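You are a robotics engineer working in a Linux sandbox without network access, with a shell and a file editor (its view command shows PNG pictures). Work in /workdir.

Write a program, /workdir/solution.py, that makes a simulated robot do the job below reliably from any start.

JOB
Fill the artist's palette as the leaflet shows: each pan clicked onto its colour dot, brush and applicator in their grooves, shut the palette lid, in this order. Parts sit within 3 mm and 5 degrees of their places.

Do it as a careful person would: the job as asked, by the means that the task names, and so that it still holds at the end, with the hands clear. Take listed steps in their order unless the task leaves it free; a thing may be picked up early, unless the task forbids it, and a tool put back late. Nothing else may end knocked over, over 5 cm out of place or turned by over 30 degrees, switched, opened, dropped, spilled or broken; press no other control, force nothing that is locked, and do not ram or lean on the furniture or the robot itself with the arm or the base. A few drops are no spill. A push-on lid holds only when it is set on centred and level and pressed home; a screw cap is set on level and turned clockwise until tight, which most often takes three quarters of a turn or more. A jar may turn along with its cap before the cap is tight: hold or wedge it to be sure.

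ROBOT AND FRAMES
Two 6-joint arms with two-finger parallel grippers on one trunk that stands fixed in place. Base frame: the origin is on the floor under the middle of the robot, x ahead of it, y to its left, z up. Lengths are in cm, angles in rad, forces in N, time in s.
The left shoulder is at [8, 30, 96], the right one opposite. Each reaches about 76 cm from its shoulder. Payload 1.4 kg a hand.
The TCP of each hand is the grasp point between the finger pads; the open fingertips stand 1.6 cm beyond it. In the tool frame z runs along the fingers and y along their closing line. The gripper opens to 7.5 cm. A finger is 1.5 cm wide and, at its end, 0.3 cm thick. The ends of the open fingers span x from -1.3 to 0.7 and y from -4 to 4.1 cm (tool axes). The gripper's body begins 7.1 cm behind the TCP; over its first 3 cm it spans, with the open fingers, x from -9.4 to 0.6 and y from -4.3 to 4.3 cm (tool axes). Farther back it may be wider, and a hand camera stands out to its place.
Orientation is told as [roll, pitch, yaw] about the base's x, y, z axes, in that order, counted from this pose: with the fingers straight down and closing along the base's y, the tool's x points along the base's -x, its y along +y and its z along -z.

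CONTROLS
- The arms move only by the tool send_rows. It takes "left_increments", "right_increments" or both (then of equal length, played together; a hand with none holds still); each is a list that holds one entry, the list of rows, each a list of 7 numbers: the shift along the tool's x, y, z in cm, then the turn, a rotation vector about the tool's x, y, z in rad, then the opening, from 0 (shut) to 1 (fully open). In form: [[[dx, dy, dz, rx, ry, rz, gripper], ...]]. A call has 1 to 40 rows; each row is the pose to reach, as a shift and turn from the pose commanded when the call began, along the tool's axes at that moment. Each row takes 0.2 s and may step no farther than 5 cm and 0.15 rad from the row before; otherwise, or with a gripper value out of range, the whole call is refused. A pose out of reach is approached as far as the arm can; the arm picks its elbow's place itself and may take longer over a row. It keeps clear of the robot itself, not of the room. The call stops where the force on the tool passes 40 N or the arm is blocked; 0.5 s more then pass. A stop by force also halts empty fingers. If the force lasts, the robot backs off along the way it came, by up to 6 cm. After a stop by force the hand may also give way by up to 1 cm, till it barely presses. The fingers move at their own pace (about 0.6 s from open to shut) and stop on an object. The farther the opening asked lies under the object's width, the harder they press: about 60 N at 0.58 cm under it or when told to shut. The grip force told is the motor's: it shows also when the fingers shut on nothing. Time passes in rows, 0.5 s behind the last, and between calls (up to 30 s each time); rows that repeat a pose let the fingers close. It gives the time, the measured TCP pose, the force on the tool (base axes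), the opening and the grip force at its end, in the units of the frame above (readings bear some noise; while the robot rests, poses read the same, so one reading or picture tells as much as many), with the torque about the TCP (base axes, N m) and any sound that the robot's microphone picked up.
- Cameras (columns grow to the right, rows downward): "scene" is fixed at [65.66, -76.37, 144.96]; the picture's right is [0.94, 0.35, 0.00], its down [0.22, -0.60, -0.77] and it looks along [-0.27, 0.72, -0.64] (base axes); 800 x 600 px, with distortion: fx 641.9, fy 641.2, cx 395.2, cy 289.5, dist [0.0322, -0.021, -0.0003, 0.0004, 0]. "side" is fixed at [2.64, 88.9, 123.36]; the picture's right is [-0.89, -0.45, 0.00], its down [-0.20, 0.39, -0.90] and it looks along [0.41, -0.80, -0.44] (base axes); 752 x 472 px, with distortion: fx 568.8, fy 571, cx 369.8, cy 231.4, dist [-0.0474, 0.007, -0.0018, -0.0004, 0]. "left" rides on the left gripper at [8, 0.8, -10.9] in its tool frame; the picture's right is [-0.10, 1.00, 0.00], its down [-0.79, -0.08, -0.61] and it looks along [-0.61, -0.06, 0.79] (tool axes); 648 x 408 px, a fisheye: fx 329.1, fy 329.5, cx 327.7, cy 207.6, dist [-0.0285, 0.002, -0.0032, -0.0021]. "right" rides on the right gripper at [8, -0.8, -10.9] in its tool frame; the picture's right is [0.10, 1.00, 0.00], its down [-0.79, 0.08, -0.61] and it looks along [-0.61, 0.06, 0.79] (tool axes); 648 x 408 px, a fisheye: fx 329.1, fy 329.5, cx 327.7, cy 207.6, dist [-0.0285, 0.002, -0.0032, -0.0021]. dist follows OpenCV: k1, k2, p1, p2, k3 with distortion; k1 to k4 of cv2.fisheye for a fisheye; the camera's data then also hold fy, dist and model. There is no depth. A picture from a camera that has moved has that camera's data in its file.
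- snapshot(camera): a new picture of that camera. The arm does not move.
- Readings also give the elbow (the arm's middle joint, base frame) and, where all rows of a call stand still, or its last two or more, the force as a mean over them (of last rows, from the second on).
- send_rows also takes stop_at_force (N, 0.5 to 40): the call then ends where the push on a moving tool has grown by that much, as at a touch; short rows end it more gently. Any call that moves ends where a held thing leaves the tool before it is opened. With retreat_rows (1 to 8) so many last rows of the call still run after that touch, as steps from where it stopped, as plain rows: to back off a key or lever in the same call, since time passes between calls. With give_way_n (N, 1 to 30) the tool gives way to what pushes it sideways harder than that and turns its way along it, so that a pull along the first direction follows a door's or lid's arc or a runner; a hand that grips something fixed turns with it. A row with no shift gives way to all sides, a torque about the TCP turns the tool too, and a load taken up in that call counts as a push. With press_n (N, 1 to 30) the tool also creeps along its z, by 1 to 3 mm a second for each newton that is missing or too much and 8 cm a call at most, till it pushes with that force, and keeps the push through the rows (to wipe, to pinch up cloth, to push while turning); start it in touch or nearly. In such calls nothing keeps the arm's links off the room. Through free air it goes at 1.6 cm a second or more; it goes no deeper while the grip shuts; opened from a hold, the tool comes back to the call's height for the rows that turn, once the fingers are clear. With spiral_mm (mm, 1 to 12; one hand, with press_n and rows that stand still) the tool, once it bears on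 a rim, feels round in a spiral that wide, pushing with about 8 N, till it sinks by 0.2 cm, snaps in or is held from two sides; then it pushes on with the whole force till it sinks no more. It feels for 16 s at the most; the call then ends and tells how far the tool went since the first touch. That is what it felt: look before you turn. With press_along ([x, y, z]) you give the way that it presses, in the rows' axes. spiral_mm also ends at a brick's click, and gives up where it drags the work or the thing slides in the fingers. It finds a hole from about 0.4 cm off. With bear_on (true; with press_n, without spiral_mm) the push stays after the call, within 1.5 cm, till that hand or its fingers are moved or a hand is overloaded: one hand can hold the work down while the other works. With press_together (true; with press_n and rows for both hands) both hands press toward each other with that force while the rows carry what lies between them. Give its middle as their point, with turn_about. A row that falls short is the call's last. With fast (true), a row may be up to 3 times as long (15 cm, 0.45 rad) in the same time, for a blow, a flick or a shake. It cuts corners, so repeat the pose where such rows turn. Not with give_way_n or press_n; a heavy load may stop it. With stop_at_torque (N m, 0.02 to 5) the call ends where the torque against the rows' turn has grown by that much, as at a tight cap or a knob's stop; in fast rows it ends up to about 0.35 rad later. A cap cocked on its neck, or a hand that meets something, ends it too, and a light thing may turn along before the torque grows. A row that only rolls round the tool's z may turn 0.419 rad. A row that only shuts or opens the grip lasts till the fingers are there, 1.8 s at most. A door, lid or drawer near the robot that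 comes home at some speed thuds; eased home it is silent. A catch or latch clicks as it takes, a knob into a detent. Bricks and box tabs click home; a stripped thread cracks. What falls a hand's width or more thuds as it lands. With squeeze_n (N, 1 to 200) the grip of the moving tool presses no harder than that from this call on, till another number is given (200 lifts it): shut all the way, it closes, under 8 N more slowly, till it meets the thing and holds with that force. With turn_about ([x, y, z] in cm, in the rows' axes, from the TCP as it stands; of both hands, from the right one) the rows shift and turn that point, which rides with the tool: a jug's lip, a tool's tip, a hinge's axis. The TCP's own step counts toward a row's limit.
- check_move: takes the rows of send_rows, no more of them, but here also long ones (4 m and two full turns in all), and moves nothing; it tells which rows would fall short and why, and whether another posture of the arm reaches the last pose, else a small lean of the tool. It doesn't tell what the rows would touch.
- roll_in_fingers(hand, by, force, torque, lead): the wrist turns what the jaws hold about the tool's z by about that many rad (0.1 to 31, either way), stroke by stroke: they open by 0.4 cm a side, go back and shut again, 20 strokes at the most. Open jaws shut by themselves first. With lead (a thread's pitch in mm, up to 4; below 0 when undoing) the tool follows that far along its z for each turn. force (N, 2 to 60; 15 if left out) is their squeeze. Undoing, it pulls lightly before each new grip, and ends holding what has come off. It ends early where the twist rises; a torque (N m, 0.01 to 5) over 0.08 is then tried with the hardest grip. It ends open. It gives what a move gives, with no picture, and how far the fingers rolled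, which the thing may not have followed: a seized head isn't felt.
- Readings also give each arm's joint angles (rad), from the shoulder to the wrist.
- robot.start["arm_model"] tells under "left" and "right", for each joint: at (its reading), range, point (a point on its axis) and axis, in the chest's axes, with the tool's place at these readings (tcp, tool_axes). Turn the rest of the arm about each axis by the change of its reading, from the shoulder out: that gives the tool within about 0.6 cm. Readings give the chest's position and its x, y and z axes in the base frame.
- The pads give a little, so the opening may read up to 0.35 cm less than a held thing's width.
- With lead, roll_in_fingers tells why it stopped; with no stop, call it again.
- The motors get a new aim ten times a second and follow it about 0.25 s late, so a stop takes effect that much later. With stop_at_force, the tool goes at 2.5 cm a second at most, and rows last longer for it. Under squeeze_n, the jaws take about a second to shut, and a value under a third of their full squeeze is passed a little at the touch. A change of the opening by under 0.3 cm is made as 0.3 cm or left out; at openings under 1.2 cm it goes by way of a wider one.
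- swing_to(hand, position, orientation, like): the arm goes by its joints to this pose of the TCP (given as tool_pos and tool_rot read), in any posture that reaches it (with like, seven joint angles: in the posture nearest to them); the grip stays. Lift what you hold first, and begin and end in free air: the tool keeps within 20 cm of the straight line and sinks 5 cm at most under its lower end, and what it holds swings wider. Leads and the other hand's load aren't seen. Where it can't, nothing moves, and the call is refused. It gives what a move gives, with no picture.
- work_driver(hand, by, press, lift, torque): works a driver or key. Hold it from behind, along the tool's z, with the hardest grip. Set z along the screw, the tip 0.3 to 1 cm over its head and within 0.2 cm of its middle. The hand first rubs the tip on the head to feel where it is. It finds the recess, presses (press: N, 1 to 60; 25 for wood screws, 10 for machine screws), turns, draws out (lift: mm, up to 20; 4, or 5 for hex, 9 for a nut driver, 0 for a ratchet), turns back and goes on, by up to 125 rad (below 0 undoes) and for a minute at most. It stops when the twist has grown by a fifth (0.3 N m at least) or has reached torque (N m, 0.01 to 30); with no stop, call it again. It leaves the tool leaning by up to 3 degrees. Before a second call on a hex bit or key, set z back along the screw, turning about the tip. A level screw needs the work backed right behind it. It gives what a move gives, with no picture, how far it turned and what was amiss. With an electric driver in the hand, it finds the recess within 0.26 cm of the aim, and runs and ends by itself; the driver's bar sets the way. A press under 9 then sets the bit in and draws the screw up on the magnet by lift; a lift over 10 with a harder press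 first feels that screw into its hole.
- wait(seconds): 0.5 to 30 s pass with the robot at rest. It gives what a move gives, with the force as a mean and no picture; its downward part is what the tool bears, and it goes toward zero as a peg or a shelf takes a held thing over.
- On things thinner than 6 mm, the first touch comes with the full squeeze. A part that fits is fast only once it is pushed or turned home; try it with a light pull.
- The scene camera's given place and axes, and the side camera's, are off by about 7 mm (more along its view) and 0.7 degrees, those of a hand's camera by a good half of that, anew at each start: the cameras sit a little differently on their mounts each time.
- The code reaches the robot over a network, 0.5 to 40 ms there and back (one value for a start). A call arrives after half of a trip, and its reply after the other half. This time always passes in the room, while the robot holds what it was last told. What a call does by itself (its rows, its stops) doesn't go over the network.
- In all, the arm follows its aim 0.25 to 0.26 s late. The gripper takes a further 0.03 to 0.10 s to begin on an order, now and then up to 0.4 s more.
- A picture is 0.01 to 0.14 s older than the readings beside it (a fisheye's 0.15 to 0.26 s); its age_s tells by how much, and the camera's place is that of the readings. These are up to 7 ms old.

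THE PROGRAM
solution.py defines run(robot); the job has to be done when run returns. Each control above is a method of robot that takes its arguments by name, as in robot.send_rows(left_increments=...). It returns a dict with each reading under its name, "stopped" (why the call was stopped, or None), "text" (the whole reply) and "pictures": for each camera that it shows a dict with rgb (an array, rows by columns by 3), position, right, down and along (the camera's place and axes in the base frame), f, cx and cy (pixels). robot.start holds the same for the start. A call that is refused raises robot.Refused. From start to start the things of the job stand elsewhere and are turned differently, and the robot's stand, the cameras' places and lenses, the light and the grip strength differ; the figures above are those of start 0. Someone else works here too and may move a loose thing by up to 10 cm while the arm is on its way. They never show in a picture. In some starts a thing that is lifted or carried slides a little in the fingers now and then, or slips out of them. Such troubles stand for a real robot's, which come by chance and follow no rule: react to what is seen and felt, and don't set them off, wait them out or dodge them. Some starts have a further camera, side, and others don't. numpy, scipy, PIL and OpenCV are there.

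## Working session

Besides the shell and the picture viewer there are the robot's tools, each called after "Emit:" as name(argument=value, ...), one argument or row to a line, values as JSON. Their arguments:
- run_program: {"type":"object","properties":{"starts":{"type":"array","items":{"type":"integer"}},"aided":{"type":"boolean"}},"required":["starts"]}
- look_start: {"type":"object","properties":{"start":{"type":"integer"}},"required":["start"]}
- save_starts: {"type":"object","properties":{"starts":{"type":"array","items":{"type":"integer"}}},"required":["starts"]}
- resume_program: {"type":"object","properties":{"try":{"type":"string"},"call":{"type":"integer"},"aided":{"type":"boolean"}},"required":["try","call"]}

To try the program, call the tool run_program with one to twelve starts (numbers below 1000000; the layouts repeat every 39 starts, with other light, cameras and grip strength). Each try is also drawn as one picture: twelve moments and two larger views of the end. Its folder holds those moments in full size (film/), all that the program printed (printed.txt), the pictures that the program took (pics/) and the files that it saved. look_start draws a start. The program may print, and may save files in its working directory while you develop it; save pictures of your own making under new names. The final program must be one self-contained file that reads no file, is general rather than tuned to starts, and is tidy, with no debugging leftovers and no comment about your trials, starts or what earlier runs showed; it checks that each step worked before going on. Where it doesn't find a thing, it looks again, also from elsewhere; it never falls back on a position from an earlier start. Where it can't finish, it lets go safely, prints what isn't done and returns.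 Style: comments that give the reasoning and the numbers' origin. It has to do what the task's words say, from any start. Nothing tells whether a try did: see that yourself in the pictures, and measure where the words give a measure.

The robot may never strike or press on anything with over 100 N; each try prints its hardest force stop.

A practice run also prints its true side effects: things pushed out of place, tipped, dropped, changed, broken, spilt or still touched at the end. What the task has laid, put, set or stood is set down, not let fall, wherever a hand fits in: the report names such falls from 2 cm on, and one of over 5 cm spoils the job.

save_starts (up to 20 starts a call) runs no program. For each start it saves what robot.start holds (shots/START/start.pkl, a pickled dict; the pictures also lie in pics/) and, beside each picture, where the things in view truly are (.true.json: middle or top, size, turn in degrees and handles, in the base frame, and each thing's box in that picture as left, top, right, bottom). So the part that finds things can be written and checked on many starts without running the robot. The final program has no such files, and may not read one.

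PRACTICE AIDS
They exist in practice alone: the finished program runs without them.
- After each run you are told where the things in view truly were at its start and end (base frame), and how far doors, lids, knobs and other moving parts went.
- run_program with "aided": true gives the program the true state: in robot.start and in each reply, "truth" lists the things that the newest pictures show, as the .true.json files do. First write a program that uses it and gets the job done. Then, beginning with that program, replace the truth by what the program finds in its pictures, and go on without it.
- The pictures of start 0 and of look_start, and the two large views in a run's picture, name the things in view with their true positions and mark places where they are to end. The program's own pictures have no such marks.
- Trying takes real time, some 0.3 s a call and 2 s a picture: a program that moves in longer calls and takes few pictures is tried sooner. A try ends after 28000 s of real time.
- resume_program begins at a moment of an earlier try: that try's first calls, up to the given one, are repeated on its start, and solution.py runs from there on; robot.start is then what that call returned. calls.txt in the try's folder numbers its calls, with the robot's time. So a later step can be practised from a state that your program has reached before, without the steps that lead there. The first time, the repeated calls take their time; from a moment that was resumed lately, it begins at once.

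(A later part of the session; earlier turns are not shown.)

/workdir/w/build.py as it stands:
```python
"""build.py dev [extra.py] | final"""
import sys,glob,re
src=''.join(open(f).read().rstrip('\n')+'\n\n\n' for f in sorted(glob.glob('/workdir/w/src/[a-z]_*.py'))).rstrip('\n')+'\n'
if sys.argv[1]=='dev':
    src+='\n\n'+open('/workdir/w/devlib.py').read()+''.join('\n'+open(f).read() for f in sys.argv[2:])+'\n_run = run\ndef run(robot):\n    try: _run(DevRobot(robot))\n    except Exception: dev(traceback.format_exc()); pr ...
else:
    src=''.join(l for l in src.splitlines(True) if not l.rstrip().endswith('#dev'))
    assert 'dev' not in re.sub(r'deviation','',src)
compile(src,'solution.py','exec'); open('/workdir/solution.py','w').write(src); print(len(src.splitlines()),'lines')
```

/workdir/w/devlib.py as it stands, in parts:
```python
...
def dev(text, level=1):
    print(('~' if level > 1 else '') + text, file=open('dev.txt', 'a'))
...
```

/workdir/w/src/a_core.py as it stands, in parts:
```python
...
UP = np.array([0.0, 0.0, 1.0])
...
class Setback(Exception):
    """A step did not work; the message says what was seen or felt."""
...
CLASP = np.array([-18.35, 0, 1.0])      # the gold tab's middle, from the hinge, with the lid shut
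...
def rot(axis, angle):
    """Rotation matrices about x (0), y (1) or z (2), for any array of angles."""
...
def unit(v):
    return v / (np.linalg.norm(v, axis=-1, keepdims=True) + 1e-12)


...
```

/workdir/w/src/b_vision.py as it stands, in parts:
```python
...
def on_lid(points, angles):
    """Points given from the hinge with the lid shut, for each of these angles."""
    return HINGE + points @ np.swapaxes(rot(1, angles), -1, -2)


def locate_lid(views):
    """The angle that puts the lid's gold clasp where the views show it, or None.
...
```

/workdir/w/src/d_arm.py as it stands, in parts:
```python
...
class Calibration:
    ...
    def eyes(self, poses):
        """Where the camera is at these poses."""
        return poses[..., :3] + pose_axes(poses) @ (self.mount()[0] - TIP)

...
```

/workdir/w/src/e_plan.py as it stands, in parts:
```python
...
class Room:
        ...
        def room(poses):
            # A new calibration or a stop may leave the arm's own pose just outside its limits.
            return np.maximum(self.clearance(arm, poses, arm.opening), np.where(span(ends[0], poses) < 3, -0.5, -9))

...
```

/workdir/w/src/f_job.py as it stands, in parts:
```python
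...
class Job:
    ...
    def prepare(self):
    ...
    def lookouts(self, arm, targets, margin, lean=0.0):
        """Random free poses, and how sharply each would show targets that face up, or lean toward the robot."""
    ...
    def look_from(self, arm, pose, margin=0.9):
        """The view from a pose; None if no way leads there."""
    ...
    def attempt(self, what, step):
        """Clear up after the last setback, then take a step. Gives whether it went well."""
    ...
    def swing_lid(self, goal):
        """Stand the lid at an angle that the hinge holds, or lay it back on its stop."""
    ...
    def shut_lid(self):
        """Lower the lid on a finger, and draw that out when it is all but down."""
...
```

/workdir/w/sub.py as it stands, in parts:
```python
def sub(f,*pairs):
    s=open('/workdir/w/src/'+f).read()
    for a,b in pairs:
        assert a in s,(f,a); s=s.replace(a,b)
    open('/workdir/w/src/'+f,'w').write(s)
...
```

```bash
cd /workdir; sed -n 331,640p w/src/f_job.py; cat w/src/z_run.py; cat w/e3.py; cat w/devlib.py; cat w/lg.sh
```

```text
        raise Setback("it lies out of reach")

    def approaches(self):
        """Ways to get at a part, the surest first: the room's state, and for a push its margin and if part way will do.

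        A part may lie behind the lid or too far out. A grip is surer than a push,
        and the less the lid has to be moved for either, the better.
        """
        def stretched(rooms):
            return [room.stretched() for room in rooms]

        now, grip, push = self.room, [None], [(0.6, False)]
        now.stretching = False
        standing = [now] + [now.with_lid(lid) for lid in LID_STAYS if lid < now.lid - 0.1]
        yield from product([now.opened(), *standing], grip)
        if now.whim < 1:                # after two setbacks, pushes get their turn first
            yield from product(stretched(standing), grip)
        yield from product(standing, push)
        strokes = {arm: now.with_lid(LID_START).lid_stroke([arm], LID_LOW) for arm in self.arms if not now.helper}
        borne = [now.with_lid(stroke[1], arm, stroke[2]) for arm, stroke in strokes.items() if stroke]
        yield from product(borne, grip)
        yield from product(borne, push)
        for way in (grip, push, [(0.4, True)], [(0.1, True)]):
            yield from product(stretched(borne + standing), way)

    def recover(self):
        """After a setback, set down what is still held, right where the hand is, and lift the hand clear.

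        Each move goes as far as it can, since whatever stopped the arm may still be in its way.
        """
        arm, troubled, self.troubled = self.working, self.troubled, False
        if not troubled or arm is None:
            return
        self.lost_at = arm.pose = arm.actual()
        if len(arm.load) and arm.gap > 0.5:
            corners = arm.pose[:3] + (arm.load - TIP) @ pose_axes(arm.pose).T
            floor = 0 if within(FIXTURE, corners).any() else TABLE_Z
            with suppress(Setback):
                arm.move(line(arm.pose, raised(arm.pose, min(0, floor - corners[:, 2].min())), 0.4))
        with suppress(Setback):
            self.release(arm, min(FULL_OPENING, arm.gap + 1))
        if not arm.in_step:
            with suppress(Setback):
                self.use(None)
            arm.swing(*self.parking(arm))
            arm.pose, self.working = self.parking_pose(arm), None

    def rake(self, part, arm, poses):
        """Push a part along the table. A close look comes first, lest the finger land on its rim."""
        dev(f"{part.name}: {arm.side} rakes {poses[0]} by {(poses[-1] - poses[0])[:2]} lid {np.degrees(self.room.lid):.0f}")  #dev
        before = part.place
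        self.search([part], [], before)
        if part.place is None or np.linalg.norm((part.place - before)[:2]) > 0.4:
            return
        self.use(arm)
        arm.opening = 0
        arm.settle(poses[0], self.room.way(arm, raised(poses[0], 1.5)), rise=1.5, tolerance=0.2)
        dev_shot(arm)  #dev
        back = poses[-1] + 0.6 * (poses[0] - poses[1])
        part.place = part.place + np.r_[poses[-1, :3] - poses[1, :3], 0]
        arm.move([*line(poses[0], poses[-1], 0.3), poses[-1], poses[-1]])
        dev(f"  raked, tip off {(arm.actual() - arm.pose)[:3]}")  #dev
        dev_shot(arm)  #dev
        arm.move([back, *line(back, raised(back, 1.5), 0.5)])
        expected = part.place  #dev
        self.search([part], [], part.place)
        dev(f"  part off {None if part.place is None else part.place - expected}")  #dev

    def carry(self, part, arm, pick, drop, home):
        """Take a part with the pose pick and set it down with the pose drop, on the table or at home."""
        kind, planned, turn = part.kind, part.place, pick[3] - part.place[3]
        width, skew = float(grip_width(kind, turn)), 0 if kind.body.round else wrap(turn, np.pi / 2)
        dev(f"{part.name}: {arm.side} {pick[:2].round()} tilt {np.degrees(pick[4]):.0f} skew {skew:.2f} to {'home' if home else drop[:2]} t={arm.clock:.0f}")  #dev
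        self.use(arm)
        arm.opening = open_for(width, skew)
        above = raised(pick, TRAVEL_Z - pick[2])
        arm.settle(raised(above, -0.6), self.room.way(arm, above), rise=0.6)
        if self.spot(arm, part) > 1.0:
            return
        pick = carried(pick, planned, part.place)
        if self.room.clearance(arm, raised(pick, np.array([0, 1.2])), arm.opening, part).min() < -0.35:
            return                      # something now lies where a finger was to go
        arm.settle(pick, rise=1.6, tolerance=0.15, lever=2)
        arm.grip(0)
        part.vouched = False
        self.check_grip(arm, width, skew)
        # The pads centre the part and square it to their faces; along them it stays where it lay.
        miss = (arm.actual() - pick)[:3] @ rot(2, pick[3]) * [1, 0, 1]
        dev(f"  gripped gap {arm.gap} miss {miss}", 2)  #dev
        held, part.place = part.place + [0, 0, 0, skew], None
        arm.load = (put(kind.body.outline(1.5)[0], held) - pick[:3]) @ pose_axes(pick) + TIP
        laid, drop = carried(held, pick, drop), drop + np.r_[rot(2, drop[3]) @ miss, 0, 0, 0]
        arm.move(line(pick, raised(pick, TRAVEL_Z + 0.4 - pick[2]), 0.8))
        lift = WELL_DEPTH + HOVER if home else 0.4
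        arm.settle(raised(drop, lift), self.room.way(arm, raised(drop, TRAVEL_Z - drop[2])),
                   rise=max(0.8, TRAVEL_Z - drop[2] - lift), tolerance=0.3 if home else np.inf)
        if home:
            return self.seat(arm, part, drop, width)
        self.check_grip(arm, width, skew)
        arm.move(line(arm.pose, raised(drop, -0.4 if within(FIXTURE, held) else -0.15), 0.2))
        self.release(arm, open_for(width, skew))
        part.place = np.r_[laid[:2], TABLE_Z, laid[3]]

    def check_grip(self, arm, width, skew=0.0):
        # The pads give by up to 0.35 cm.
        if not width - 0.45 < arm.gap < width + 0.25 + 2 * abs(skew):
            raise Setback(f"the fingers are {arm.gap:.1f} cm apart, not {width:.1f}")

    def release(self, arm, opening):
        arm.load = np.zeros((0, 3))
        arm.grip(opening)
        arm.move(line(arm.pose, raised(arm.pose, max(0.5, TRAVEL_Z + 0.5 - arm.pose[2])), 0.6))

    def seat(self, arm, part, pose, width):
        """Put a held part into its well, for which this is the pose, and press it home."""
        arm.heard = ""
        try:
            self.insert(arm, part, (part.home, pose), width)
            self.release(arm, width + 0.9)
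            if not (part.kind.pan and "snap" in arm.heard):
                self.press_home(arm, part, pose)
        finally:
            # Whatever else happened, a pan that has snapped is never gripped again: it would lift the palette.
            part.done |= part.kind.pan and "snap" in arm.heard
            if part.done:
                part.place = part.home

    def look_round(self, arm, part, place):
        """The hand's view and pose as the palette shows them, leaving aside what a part at this place covers."""
        view, pose = arm.look(), arm.actual()
        rims = View(view.picture, view.position, view.axes, view.hidden.copy())
        rims.hide(np.concatenate([put(part.kind.body.outline(0.8, 0.3)[0], place, z) for z in (0, part.kind.height)]))
        fixed = self.corrected(rims)
        turn = fixed.axes @ view.axes.T
        pose[:4] = *(fixed.position + turn @ (pose[:3] - view.position)), pose[3] + turn_vector(turn)[2]
        return View(view.picture, fixed.position, fixed.axes, view.hidden), pose

    def see_held(self, arm, part, hold, bearing=False):
        """A hold is a part's place and the hand's pose that goes with it. Gives the present one, as seen.

        One picture can't tell near and high from far and low, unless the part is bearing on the well's rim.
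        """
        view, pose = self.look_round(arm, part, carried(*hold, arm.actual()))
        expected, spread = carried(*hold, pose), (0.25, 0.25, 0.06, 0.01)
        dev(f"  bearing at {expected[2]:.2f} {dev_truth(part, expected)}", 1 + (expected[2] < -0.25)) if bearing else 0  #dev
        if bearing and expected[2] > RIM_Z:
            expected[2], spread = 0.0, (0.3, 0.3, 0.01, 0.01)
        if part.kind.pan:
            place, share = fit_part(view, part, expected, spread, (10, 6, 3, 2, 2))
        else:
            place, share = slide_stick(view, part, expected, 2.0)
        if share < (0.3 if part.kind.pan else BAND_CONTRAST):
            place = expected
        dev(f"  held at {(place - part.home) * [1, 1, 1, 57.3 * (part.kind.lever > 0)]} share {share:.2f} inhand {np.r_[(place - expected)[:3] @ rot(2, pose[3]), 57.3 * (place - expected)[3]]} model {(pose - arm.actual())[:3]} {dev_truth(part, place)}", 1 + (share > 0.25 and np.linalg.norm(place - expected) < 0.3 and not (bearing and expected[2] == 0)))  #dev
        dev_held(arm, part, expected, place, place)  #dev
        return place, pose

    def insert(self, arm, part, hold, width):
        """Line a held part up with its well in pictures that show both, and lower it till it is seen to enter."""
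        lever, hover = part.kind.lever, part.home + [0, 0, WELL_DEPTH + HOVER, 0]
        tries = 0
        for looks in range(12):
            self.check_grip(arm, width)
            hold, reached = self.see_held(arm, part, hold), arm.actual()
            # The rims lead in by half a millimetre more than the wells' own room.
            if np.linalg.norm((hover - hold[0]) * [1, 1, 0, lever]) < 0.06 + 0.015 * looks or looks == 11:
                arm.move(line(arm.pose, raised(arm.pose, part.home[2] - hold[0][2] - 0.1), 0.2))
                with arm.pushing(4):
                    hold, reached = self.see_held(arm, part, hold, bearing=True), arm.actual()
                tries += 1
                # A part that is gripped low down is let go when the fingertips meet the plate.
                tips = hold[1][2] - TIP_CORNER * abs(np.sin(reached[4]))
                if hold[0][2] < RIM_Z or tips < 0.1 or tries == 3 or looks == 11:
                    return
            goal = hover if lever else np.r_[hover[:3], hold[0][3]]
            arm.settle(carried(reached, hold[0], goal), tolerance=0.05, lever=lever)

    def press_home(self, arm, part, pose):
        """See that a part lies at its well, then press it down with the shut fingertips."""
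        kind = part.kind
        view, _ = self.look_round(arm, part, part.home + [0, 0, 0.3, 0])
        start = part.home + [0, 0, 0.1 * kind.pan, 0]           # a pan stands on its catch till it is pressed
        place, share = fit_part(view, part, start, (0.3, 0.3, 0.02, 0.03), (8, 5, 3, 2))
        error = np.linalg.norm((place - part.home) * [1, 1, 0, kind.lever])
        dev(f"  released after {sum(h['name'] == part.name for h in DEV['held'])}: err {place - start} share {share:.2f} {dev_truth(part, place)}", 1 + (error < 0.15 and share > 0.3))  #dev
        part.place, part.vouched = np.r_[place[:2], ON_PALETTE_Z, place[3]], True
        # Pressed, a pan finds its way in from several millimetres off.
        if error > (0.8 if kind.pan else 0.35):
            raise Setback(f"it lies {error:.1f} cm off its well")
        if not kind.pan and slide_stick(view, part, part.home, 0.6)[1] < BAND_CONTRAST:
            part.place = None
            raise Setback("it does not show in its groove")
        top = part.home[2] + kind.height + TIP_CORNER * abs(np.sin(pose[4]))
        arm.opening = 0
        arm.settle(raised(pose, top + 0.5 - pose[2]), rise=1.2)
        arm.move(line(arm.pose, raised(arm.pose, -0.55), 0.2))
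        if kind.pan:
            # Most pans snap at 16 N, but the joints' friction may take half of a push.
            for force in (16, 23, 30, 36):
                with arm.pushing(force):
                    dev(f"  push {force} heard {arm.heard}", 1 + (force <= 16))  #dev
                if "snap" in arm.heard:
                    break
        else:
            with arm.pushing(7):
                proud = self.look_round(arm, part, part.home)[1][2] - top
                dev(f"  stick proud {proud:.2f} {dev_truth(part, part.home)}")  #dev
            part.done = proud < 0.15    # with one end on the rim it holds the fingertips 0.25 higher
        arm.move(line(arm.pose, raised(arm.pose, TRAVEL_Z + 0.5 - arm.pose[2]), 0.8))
        if not (part.done or "snap" in arm.heard):
            raise Setback("it has not gone home")

    # ---- the lid

    def lead_lid(self, goal, arms):
        """Lead the lid toward an angle with one stroke. Gives the arm, still at the lid, and its poses."""
        stroke = self.room.lid_stroke(arms, goal)
        if stroke is None:
            raise Setback("no hand reaches the lid")
        arm, reached, poses = stroke
        dev(f"lid {np.degrees(self.room.lid):.0f} to {np.degrees(reached):.0f}: {arm.side} {poses[0]}")  #dev
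        self.use(arm)
        arm.opening = CAGE
        arm.move(self.room.way(arm, backed_off(poses[0], 5)))
        arm.move([*line(arm.pose, poses[0], 0.8), poses[0], *poses, *[poses[-1]] * 3])
        self.room.lid = reached
        dev_shot(arm)  #dev
        return arm, poses

    def leave_lid(self, arm):
        """Draw the fingers off the lid's edge, and see where it has got to."""
        arm.move(line(arm.pose, backed_off(arm.pose, 5), 0.3))
        self.see_lid(arm)

    def see_lid(self, arm):
        """Find the lid's angle; if the clasp does not show, look where it should be and where it may have fallen."""
        views = [arm.look(), *self.fixed_views()]
        for angle in (self.room.lid, self.room.lid, 0, LID_OPEN, np.pi / 2, None):
            seen = locate_lid(views)
            if seen is not None:
                self.room.lid = LID_OPEN if seen > LID_OPEN - 0.1 else max(seen, 0)
                return
            if angle is not None:
                clasp = on_lid(CLASP + np.outer([-5, 0, 5], [0, 1, 0]), angle)
                poses, sharp = self.lookouts(arm, clasp, 3, min(angle, 0.6))
                views += filter(None, [self.look_from(arm, poses[sharp.min(1).argmax()], 2)])
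        raise Setback("no camera shows the lid's clasp")

    def swing_lid(self, goal):
        """Stand the lid at an angle that the hinge holds, or lay it back on its stop."""
        for strokes in range(1, 7):
            if self.room.lid < LID_STAYS[-1] / 2:
                raise Setback("the lid has fallen shut")
            if abs(goal - self.room.lid) < 0.1 or min(goal, self.room.lid) > LID_WIDE:
                return
            # The lid trails the middle between the fingers by 1 to 8 degrees, so they go beyond.
            beyond = 0.06 * min(strokes, 3) * np.sign(goal - self.room.lid)
            self.leave_lid(self.lead_lid(min(goal + beyond, LID_OPEN), self.arms)[0])
        raise Setback("the lid does not follow the fingers")

    def arrange_lid(self, room):
        """Take the lid toward the state that it has in that room."""
        if self.room.helper:
            self.lift_lid()
        elif room.helper:
            self.swing_lid(LID_START)
            self.room.helper, self.room.stroke = self.lead_lid(LID_LOW, [room.helper])
            self.working = None
        else:
            self.swing_lid(room.lid)

    def lift_lid(self):
        """If a hand bears the lid, let it go back up the way it came."""
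        arm, stroke = self.room.helper, self.room.stroke
        if arm:
            self.use(arm)
            self.room.lid, self.room.helper = LID_START, None
            arm.move([*stroke[::-1], *[stroke[0]] * 3])
            self.leave_lid(arm)

    def shut_lid(self):
        """Lower the lid on a finger, and draw that out when it is all but down."""
        def lower():
            if self.room.lid > LID_STAYS[-1] / 2:
                self.swing_lid(min(self.room.lid, LID_STAYS[-1]))
                self.leave_lid(self.lead_lid(0.05, self.arms)[0])
            else:
                self.see_lid(self.working or self.arms[0])

        for _ in range(4):
            self.shut = self.attempt("lid", lower) and self.room.lid < 0.07
            if self.shut:
                return
        raise Setback("the lid is not seen to be shut")

    # ---- the whole

    def work(self):
        if not any(self.attempt("getting ready", self.prepare) for _ in range(3)):
            raise Setback("the arms are not calibrated")
        self.fill_palette()
        self.shut_lid()

    def withdraw(self):
        """Leave the lid standing by itself and the hands parked."""
        if self.room:
            self.lift_lid()
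            self.use(None)
def run(robot):
    job = Job(robot)
    job.attempt("stopped", job.work)
    for _ in range(3):
        if job.attempt("withdrawing", job.withdraw):
            break
    left = [f"the {part.name} is not in its place" for part in job.parts if not part.done]
    left += ["the lid is not shut"] * (not job.shut)
    print("Not done: " + "; ".join(left) if left else "The palette is filled and shut.")
DEV['shots']=True
import pickle, time, traceback
np.set_printoptions(linewidth=200, suppress=True, precision=2)
DEV = dict(log=[], truth={}, n=0, held=[], t0=time.time(), origin=None)
DEVJOB = []
def dev(text, level=1):
    print(('~' if level > 1 else '') + text, file=open('dev.txt', 'a'))
def dev_reply(arm, reply):
    arm.clock = reply['clock']; arm.force = reply[arm.side + '_contact_force']
    if reply.get('heard'): dev(f"HEARD {reply['heard']} t={arm.clock}", 1 + ('snap' in str(reply['heard'])))
    if reply.get('stopped'): dev(f"STOP {reply['stopped'][:90]} F {arm.force}")
def dev_picture(arm, picture):
    DEV['log'].append(dict(side=arm.side, q=arm.q, gap=arm.gap, x=arm.model.x.copy(), base=arm.model.base, pose=arm.pose, t=arm.clock, load=len(arm.load),
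                           parts=[(None if p.place is None else p.place.copy(), p.done) for p in DEVJOB[0].parts] if DEVJOB else None,
                           truth={k: (t['centre'], t.get('yaw'), t.get('tilt')) for k, t in DEV['truth'].items()},
                           picture=dict(picture, rgb=cv2.imencode('.png', picture['rgb'])[1])))
    dev(f"  picture {len(DEV['log']) - 1} t={arm.clock:.0f} real={time.time() - DEV['t0']:.0f}", 2)
class DevRobot:
    def __init__(s, r): s.r = r; s.Refused = r.Refused; s.start = r.start; s.note(r.start)
    def note(s, rep):
        for t in rep.get('truth') or []: DEV['truth'][t['name']] = t
        return rep
    def __getattr__(s, k): return lambda **kw: s.note(getattr(s.r, k)(**kw))
def dev_name(p): return {'brush': 'palette brush', 'applicator': 'shadow applicator'}.get(p.name, p.name.replace(' pan', ' eye shadow pan').replace('blusher', 'blusher pan'))
def dev_truth(part, place):
    t = DEV['truth'].get(dev_name(part))
    if t is None or DEV['origin'] is None: return ''
    e = place[:3] + DEV['origin'] + part.kind.height / 2 * UP - t['centre']
    a = '' if part.kind.body.round else f" a{np.degrees(wrap(place[3] - np.radians(t['yaw']), np.pi)):.1f}"
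    return f"[vs truth {e}{a} tilt {t.get('tilt')}]"
def dev_model(arm):
    m = arm.model; x = m.x
    DEV['origin'] = np.r_[np.round(((BASES[arm.side] - m.base)[:2] - [3.25, 4.75]) / 5) * 5 + [3.25, 4.75], 75.4]
    q, p, a, w = (np.array(v) for v in zip(*m.fixes)); pc, ac = m.camera(q); e = p - pc; r = turn_vector(a @ ac.transpose(0, 2, 1))
    tip = e + np.cross(r, m.tool(q)[0] - pc)
    dev(f"model {arm.side} off {np.degrees(x[:6])} base {m.stand()[0] + DEV['origin'] - BASES[arm.side]} lean {np.degrees(x[9:11])} mount {x[11:14]} {np.degrees(x[14:17])} sag {np.degrees(x[17:] + m.USUAL_SAG)}\n   resid tip {tip.std(0)} rot {np.degrees(r.std(0))} tips {(View(m.tips[0], *m.mount()).project(fingertips(7.5)) - m.tips[1]).ravel()}")
def dev_parts(job):
    dev('parts: ' + '; '.join(f"{p.name} {None if p.place is None else p.place[:2].round(1)}" for p in job.parts if not p.done), 2)
    dev('parts off: ' + '; '.join(f"{p.name} {dev_truth(p, p.place)}" for p in job.parts if not p.done and p.place is not None and dev_name(p) in DEV['truth']
        and np.linalg.norm(p.place[:2] + DEV['origin'][:2] - DEV['truth'][dev_name(p)]['centre'][:2]) > .35))
def dev_held(arm, part, expected, place, seen):
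    DEV['held'].append(dict(k=len(DEV['log']) - 1, name=part.name, expected=expected, place=place, seen=seen, cast=arm.cast, truth=DEV['truth'].get(dev_name(part))))
def dev_state(job):
    return dict(parts=[(p.place, p.done) for p in job.parts], leaflet=job.room and job.room.leaflet, lid=job.room and job.room.lid,
                arms={a.side: dict(cast=a.cast, x=a.model and a.model.x, base=a.model and a.model.base, fixes=a.model and a.model.fixes) for a in job.arms})
def dev_save(job):
    dev(f"END t={max(a.clock for a in job.arms):.0f} real={time.time() - DEV['t0']:.0f} done {sum(p.done for p in job.parts)} pictures {len(DEV['log'])}")
    pickle.dump(dict(DEV, state=dev_state(job)), open('dev.pkl', 'wb'))
_init = Job.__init__
def _newinit(self, robot): _init(self, robot); DEVJOB[:] = [self]
Job.__init__ = _newinit
def dev_true_place(part):
    t = DEV['truth'].get(dev_name(part))
    return None if t is None else np.r_[np.array(t['centre'][:2]) - DEV['origin'][:2], TABLE_Z, np.radians(t['yaw'])]
def dev_note(**k): pass
def dev_shot(arm):
    if DEV.get('shots'): arm.robot.snapshot(camera='scene'); arm.look()
#!/bin/bash
# short view of a run's log
for f in runs/$1*/dev.txt; do echo "== $f"; grep -v '^~\|^  cal\|^model\|^   resid\|^parts off\|^search\|^palette score\|^origin\|^leaflet' $f | awk '/^[a-z ]*: (left|right) \[/{h=$0;next} {if(h){print h;h=""} print}' | sed 's/the commanded pose.*//' | cut -c1-${2:-170} | head -${3:-40}; done
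```

```bash
cd /workdir; cat w/e9.py; cat w/sub.py; cat w/e8.py; cat runs/024_start9/dev.txt | grep -v '^  cal\|^~  settle' | tail -40 | cut -c1-160
```

```text
def _work(self):
    self.prepare()
    for goal,arm in ((130,0),(130,1),(100,0),(73,1),(73,0),(130,1),(0,0)):
        arm=self.arms[arm]
        if goal==0: self.shut_lid()
        else: self.attempt('swing',lambda: self.swing_lid(np.radians(goal)))
        for _ in range(3):
            clasp = on_lid(CLASP + np.outer([-5, 0, 5], [0, 1, 0]), self.room.lid)
            poses, sharp = self.lookouts(arm, clasp, 3, min(self.room.lid, 0.6))
            v=self.look_from(arm, poses[sharp.min(1).argmax()], 2)
            dev(f"TEST lid {np.degrees(self.room.lid):.0f} {arm.side} sharp {sharp.min(1).max():.1f} n {(sharp.min(1)>0).sum()} {poses[sharp.min(1).argmax()]}")
            if v: locate_lid([v])
Job.work=_work
def run(robot):
    job=Job(robot); job.attempt("stopped",job.work); job.attempt("w",job.withdraw); print('shut',job.shut)
def sub(f,*pairs):
    s=open('/workdir/w/src/'+f).read()
    for a,b in pairs:
        assert a in s,(f,a); s=s.replace(a,b)
    open('/workdir/w/src/'+f,'w').write(s)
def between(f,a,b,new):
    s=open('/workdir/w/src/'+f).read(); i=s.index(a); j=s.index(b,i+1) if b else len(s)
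    open('/workdir/w/src/'+f,'w').write(s[:i]+new+s[j:])
DEV['shots']=True
def _fp(self):
    hard=[p for p in self.parts if p.place is not None and (self.room.picks(p,p.place) is None or min(np.linalg.norm((p.place[:3]-a.model.stand()[0])[:2]) for a in self.arms)>68)]
    dev(f"HARD {[p.name for p in hard]}")
    for p in hard: self.fill(p)
    print('HARD', [(p.name,p.done) for p in hard])
Job.fill_palette=_fp
def run(robot):
    job=Job(robot); job.attempt("stopped",job.work); job.attempt("w",job.withdraw); print('shut',job.shut)
~  picture 43 t=406 real=235
TEST lid 130 right sharp 10.4 n 173 [ 13.17 -17.22  17.83  -0.35   0.82   0.  ]
  clasp 130.8 score 0.43
~  rival -3.0 0.00
~  picture 44 t=411 real=239
TEST lid 130 right sharp 11.6 n 179 [ 14.59 -11.42  18.17  -0.18   0.82   0.  ]
  clasp 129.5 score 0.44
~  rival -3.0 0.00
~  picture 45 t=415 real=242
TEST lid 130 right sharp 9.4 n 159 [ 14.82 -18.62  18.28  -0.15   0.8    0.  ]
  clasp 129.8 score 0.46
~  rival -3.0 0.00
lid 130 to 70: right [ 14.84 -20.11   8.24   1.72   0.92   3.35]
~  picture 46 t=435 real=252
  clasp -3.0 score 0.00
~  rival -3.0 0.00
~  picture 47 t=447 real=259
  clasp 77.2 score 0.48
~  rival -3.0 0.00
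lid 77 to 10: left [ 4.33  0.92 15.26 -1.1   0.85 -2.  ]
HEARD thud t=474.0
~  picture 48 t=474 real=274
  clasp -3.0 score 0.00
~  rival -3.0 0.00
~  picture 49 t=484 real=280
  clasp -2.5 score 0.37
~  rival -3.0 0.00
~  picture 50 t=490 real=284
TEST lid 0 left sharp 15.5 n 419 [-12.09 -11.93   4.85  -0.52  -0.21   0.  ]
  clasp 0.8 score 0.38
~  rival -3.0 0.00
~  picture 51 t=494 real=287
TEST lid 0 left sharp 16.3 n 400 [ -9.82 -14.35   5.41  -0.45  -0.12   0.  ]
  clasp 3.5 score 0.15
~  rival -3.0 0.00
~  picture 52 t=499 real=290
TEST lid 0 left sharp 16.3 n 389 [ -5.84 -12.42   6.05   0.06   0.11   0.  ]
  clasp 0.8 score 0.44
~  rival -3.0 0.00
END t=503 real=292 done 0 pictures 53
```

```bash
cd /workdir/w; cp -r src src_024; cat > ed40.py <<'E'
from sub import *
sub('f_job.py',("""                clasp = on_lid(CLASP + np.outer([-5, 0, 5], [0, 1, 0]), angle)
                poses, sharp = self.lookouts(arm, clasp, 3, min(angle, 0.6))
                views += filter(None, [self.look_from(arm, poses[sharp.min(1).argmax()], 2)])
        raise Setback("no camera shows the lid's clasp")
""","""                views += filter(None, [self.look_from(arm, self.clasp_lookout(arm, angle), 2)])
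        raise Setback("no camera shows the lid's clasp")

    def clasp_lookout(self, arm, angle):
        \"\"\"A pose that shows the clasp at this angle from across its arc; 7 pixels a cm are enough.\"\"\"
        clasp = on_lid(CLASP + np.outer([-5, 0, 5], [0, 1, 0]), angle)
        poses, sharp = self.lookouts(arm, clasp, 3, min(angle, 0.6))
        along_arc = unit(arm.model.eyes(poses) - clasp[1]) @ rot(1, angle) @ UP
        return poses[np.argmax(np.minimum(sharp.min(1), 7) * (1 - along_arc ** 2))]
"""))
E
python ed40.py; cat > e9.py <<'E'
def _work(self):
    self.prepare()
    for goal,arm in ((130,0),(100,0),(100,1),(85,1),(73,0),(0,0),(-1,1)):
        arm=self.arms[arm]
        if goal==0: self.shut_lid()
        elif goal>0: self.attempt('swing',lambda: self.swing_lid(np.radians(goal)))
        for _ in range(3):
            p=self.clasp_lookout(arm,self.room.lid)
            v=self.look_from(arm, p, 2)
            dev(f"TEST lid {np.degrees(self.room.lid):.0f} {arm.side} {p}")
            if v: locate_lid([v])
Job.work=_work
def run(robot):
    job=Job(robot); job.attempt("stopped",job.work); job.attempt("w",job.withdraw); print('shut',job.shut)
E
cd ..; python w/build.py dev w/e9.py
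```

```text
2202 lines
```

Emit:
run_program(
  starts=[9,68],
)

```text
start 9: the program ran to its end; ended at 490 s after 175 calls; force stops 0; side effects: none; picture: runs/025_start9/film.png
truly, at the start (base frame, cm): palette brush middle [44.2, 41.5, 74.6], turned -87.0 degrees; shadow applicator middle [43.8, 29.0, 74.5], turned 8.0 degrees; cream eye shadow pan middle [26.3, 24.7, 74.5], turned -86.0 degrees; beige eye shadow pan middle [47.5, -16.6, 74.5], turned -114.0 degrees; orange eye shadow pan middle [20.3, 17.2, 74.5], turned -58.0 degrees; brown eye shadow pan middle [47.7, -25.8, 74.5], turned 41.0 degrees; pink eye shadow pan middle [35.4, -15.0, 74.5], turned 91.0 degrees; red eye shadow pan middle [34.4, 24.0, 74.5], turned 73.0 degrees; purple eye shadow pan middle [54.3, -17.0, 74.5], turned -99.0 degrees; black eye shadow pan middle [37.7, 34.7, 74.5], turned 146.0 degrees; yellow eye shadow pan middle [52.7, -31.9, 74.5], turned -19.0 degrees; green eye shadow pan middle [29.5, 29.8, 74.5], turned 16.0 degrees; teal eye shadow pan middle [46.5, -34.7, 74.5], turned -127.0 degrees; blue eye shadow pan middle [21.6, 41.1, 74.5], turned -132.0 degrees; pink blusher pan middle [24.9, -23.6, 74.5], turned 34.0 degrees; orange blusher pan middle [28.9, -30.6, 74.5], turned 114.0 degrees
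truly, at the end (base frame, cm): palette brush middle [44.2, 41.5, 74.6], turned -87.0 degrees; shadow applicator middle [43.8, 29.0, 74.5], turned 8.0 degrees; cream eye shadow pan middle [26.3, 24.7, 74.5], turned -86.0 degrees; beige eye shadow pan middle [47.5, -16.6, 74.5], turned -114.0 degrees; orange eye shadow pan middle [20.3, 17.2, 74.5], turned -58.0 degrees; brown eye shadow pan middle [47.7, -25.8, 74.5], turned 41.0 degrees; pink eye shadow pan middle [35.4, -15.0, 74.5], turned 91.0 degrees; red eye shadow pan middle [34.4, 24.0, 74.5], turned 73.0 degrees; purple eye shadow pan middle [54.3, -17.0, 74.5], turned -99.0 degrees; black eye shadow pan middle [37.7, 34.7, 74.5], turned 146.0 degrees; yellow eye shadow pan middle [52.7, -31.9, 74.5], turned -19.0 degrees; green eye shadow pan middle [29.5, 29.8, 74.5], turned 16.0 degrees; teal eye shadow pan middle [46.5, -34.7, 74.5], turned -127.0 degrees; blue eye shadow pan middle [21.6, 41.1, 74.5], turned -132.0 degrees; pink blusher pan middle [24.9, -23.6, 74.5], turned 34.0 degrees; orange blusher pan middle [28.9, -30.6, 74.5], turned 114.0 degrees
shut True

start 68: the program ran to its end; ended at 466 s after 173 calls; force stops 0; side effects: none; picture: runs/025_start68/film.png
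truly, at the start (base frame, cm): palette brush middle [56.9, 34.4, 74.6], turned -69.0 degrees; shadow applicator middle [55.0, 48.8, 74.5], turned 174.0 degrees; cream eye shadow pan middle [49.9, 21.0, 74.5], turned -145.0 degrees; beige eye shadow pan middle [38.9, -29.7, 74.5], turned 24.0 degrees; orange eye shadow pan middle [63.7, 26.3, 74.5], turned -154.0 degrees; brown eye shadow pan middle [54.0, -23.7, 74.5], turned 74.0 degrees; pink eye shadow pan middle [33.4, 5.5, 74.5], turned 159.0 degrees; red eye shadow pan middle [38.0, 22.1, 74.5], turned -92.0 degrees; purple eye shadow pan middle [47.9, -19.6, 74.5], turned 104.0 degrees; black eye shadow pan middle [46.5, 34.8, 74.5], turned -149.0 degrees; yellow eye shadow pan middle [42.0, -17.5, 74.5], turned -93.0 degrees; green eye shadow pan middle [34.8, 33.4, 74.5], turned 104.0 degrees; teal eye shadow pan middle [40.3, -23.6, 74.5], turned 6.0 degrees; blue eye shadow pan middle [45.2, 29.1, 74.5], turned -51.0 degrees; pink blusher pan middle [74.3, -11.2, 74.5], turned -160.0 degrees; orange blusher pan middle [73.5, -18.1, 74.5], turned 40.0 degrees
truly, at the end (base frame, cm): palette brush middle [56.9, 34.4, 74.6], turned -69.0 degrees; shadow applicator middle [55.0, 48.8, 74.5], turned 174.0 degrees; cream eye shadow pan middle [49.9, 21.0, 74.5], turned -145.0 degrees; beige eye shadow pan middle [38.9, -29.7, 74.5], turned 24.0 degrees; orange eye shadow pan middle [63.7, 26.3, 74.5], turned -154.0 degrees; brown eye shadow pan middle [54.0, -23.7, 74.5], turned 74.0 degrees; pink eye shadow pan middle [33.4, 5.5, 74.5], turned 159.0 degrees; red eye shadow pan middle [38.0, 22.1, 74.5], turned -92.0 degrees; purple eye shadow pan middle [47.9, -19.6, 74.5], turned 104.0 degrees;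 black eye shadow pan middle [46.5, 34.8, 74.5], turned -149.0 degrees; yellow eye shadow pan middle [42.0, -17.5, 74.5], turned -93.0 degrees; green eye shadow pan middle [34.8, 33.4, 74.5], turned 104.0 degrees; teal eye shadow pan middle [40.3, -23.6, 74.5], turned 6.0 degrees; blue eye shadow pan middle [45.2, 29.1, 74.5], turned -51.0 degrees; pink blusher pan middle [74.3, -11.2, 74.5], turned -160.0 degrees; orange blusher pan middle [73.5, -18.1, 74.5], turned 40.0 degrees
shut True
```

```bash
cd /workdir; for s in 9 68; do grep -v '^  cal\|^~  settle\|picture\|^model\|resid\|^search\|parts' runs/025_start$s/dev.txt | tr '\n' ' ' | sed 's/TEST/\n/g; s/lid \([0-9]* to\)/\nLID \1/g' | sed 's/\[[^]]*\]//g' | cut -c1-170; echo; done
```

```text
palette score 0.82 origin  leaflet  
 lid 130 left    clasp 129.0 score 0.44 ~  rival 26.0 0.05 
 lid 130 left    clasp 132.0 score 0.40 ~  rival 125.0 0.03 
 lid 130 left    clasp 129.0 score 0.43 ~  rival 25.2 0.03 
LID 130 to 97: right    clasp 101.5 score 0.35 ~  rival -3.0 0.00 
 lid 102 left    clasp 100.8 score 0.38 ~  rival 129.0 0.02 
 lid 102 left    clasp 100.5 score 0.38 ~  rival -3.0 0.00 
 lid 102 left    clasp 101.0 score 0.50 ~  rival -3.0 0.00 
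 lid 102 right    clasp 101.2 score 0.43 ~  rival -3.0 0.00 
 lid 102 right    clasp 100.5 score 0.48 ~  rival -3.0 0.00 
 lid 102 right    clasp 100.8 score 0.41 ~  rival -3.0 0.00 
LID 102 to 82: left    clasp 88.8 score 0.78 ~  rival -3.0 0.00 
 lid 89 right    clasp 88.0 score 0.36 ~  rival -3.0 0.00 
 lid 89 right    clasp 88.0 score 0.39 ~  rival -3.0 0.00 
 lid 89 right    clasp 87.0 score 0.47 ~  rival -3.0 0.00 
LID 89 to 70: left    clasp 76.2 score 0.62 ~  rival -3.0 0.00 
 lid 77 left    clasp 75.5 score 0.36 ~  rival 60.0 0.02 
 lid 77 left    clasp 76.0 score 0.39 ~  rival 89.2 0.09 
 lid 77 left    clasp 76.8 score 0.40 ~  rival -3.0 0.00 
LID 77 to 10: right  HEARD thud t=420.9   clasp -1.5 score 0.45 ~  rival -3.0 0.00 
 lid 0 left    clasp 0.5 score 0.44 ~  rival -3.0 0.00 
 lid 0 left    clasp -1.2 score 0.46 ~  rival -3.0 0.00 
 lid 0 left    clasp -0.8 score 0.48 ~  rival -3.0 0.00 
 lid 0 right    clasp -0.5 score 0.50 ~  rival 17.5 0.01 
 lid 0 right    clasp -1.0 score 0.45 ~  rival -3.0 0.00 
 lid 0 right    clasp -0.8 score 0.48 ~  rival 22.0 0.12 

palette score 0.80 origin  leaflet  
 lid 130 left    clasp 129.0 score 0.46 ~  rival -3.0 0.00 
 lid 130 left    clasp 128.8 score 0.47 ~  rival 81.5 0.11 
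 lid 130 left    clasp 128.5 score 0.48 ~  rival -3.0 0.00 
LID 130 to 97: left    clasp 47.8 score 0.03 ~  rival 100.8 0.02   clasp 100.8 score 0.46 ~  rival 108.2 0.11 
 lid 101 left    clasp 99.5 score 0.44 ~  rival 106.5 0.24 
 lid 101 left    clasp 103.2 score 0.45 ~  rival -3.0 0.00 
 lid 101 left    clasp 102.0 score 0.46 ~  rival -3.0 0.00 
 lid 101 right    clasp 101.0 score 0.38 ~  rival -3.0 0.00 
 lid 101 right    clasp 101.5 score 0.47 ~  rival 108.5 0.06 
 lid 101 right    clasp 99.5 score 0.47 ~  rival -3.0 0.00 
LID 101 to 82: left    clasp 88.0 score 0.17 ~  rival 61.8 0.02 
 lid 88 right    clasp 86.8 score 0.50 ~  rival -3.0 0.00 
 lid 88 right    clasp 86.0 score 0.50 ~  rival -3.0 0.00 
 lid 88 right    clasp 86.8 score 0.50 ~  rival -3.0 0.00 
LID 88 to 70: left    clasp 76.0 score 0.09 ~  rival -3.0 0.00   clasp 76.0 score 0.09 ~  rival -3.0 0.00   clasp 76.2 score 0.49 ~  rival -3.0 0.00 
 lid 76 left    clasp 76.8 score 0.41 ~  rival -3.0 0.00 
 lid 76 left    clasp 76.2 score 0.38 ~  rival -3.0 0.00 
 lid 76 left    clasp 76.5 score 0.38 ~  rival -3.0 0.00 
LID 76 to 10: left  HEARD thud t=404.9   clasp -3.0 score 0.00 ~  rival -3.0 0.00   clasp -1.2 score 0.43 ~  rival -3.0 0.00 
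 lid 0 left    clasp -1.2 score 0.43 ~  rival -3.0 0.00 
 lid 0 left    clasp -0.2 score 0.45 ~  rival 13.5 0.03 
 lid 0 left    clasp -1.2 score 0.43 ~  rival -3.0 0.00 
 lid 0 right    clasp -1.5 score 0.45 ~  rival -3.0 0.00 
 lid 0 right    clasp -1.5 score 0.41 ~  rival -3.0 0.00 
 lid 0 right    clasp -1.2 score 0.40 ~  rival -3.0 0.00 
```

```bash
cd /workdir; echo "DEV['shots']=False" > w/e0.py; python w/build.py dev w/e0.py
```

```text
2189 lines
```

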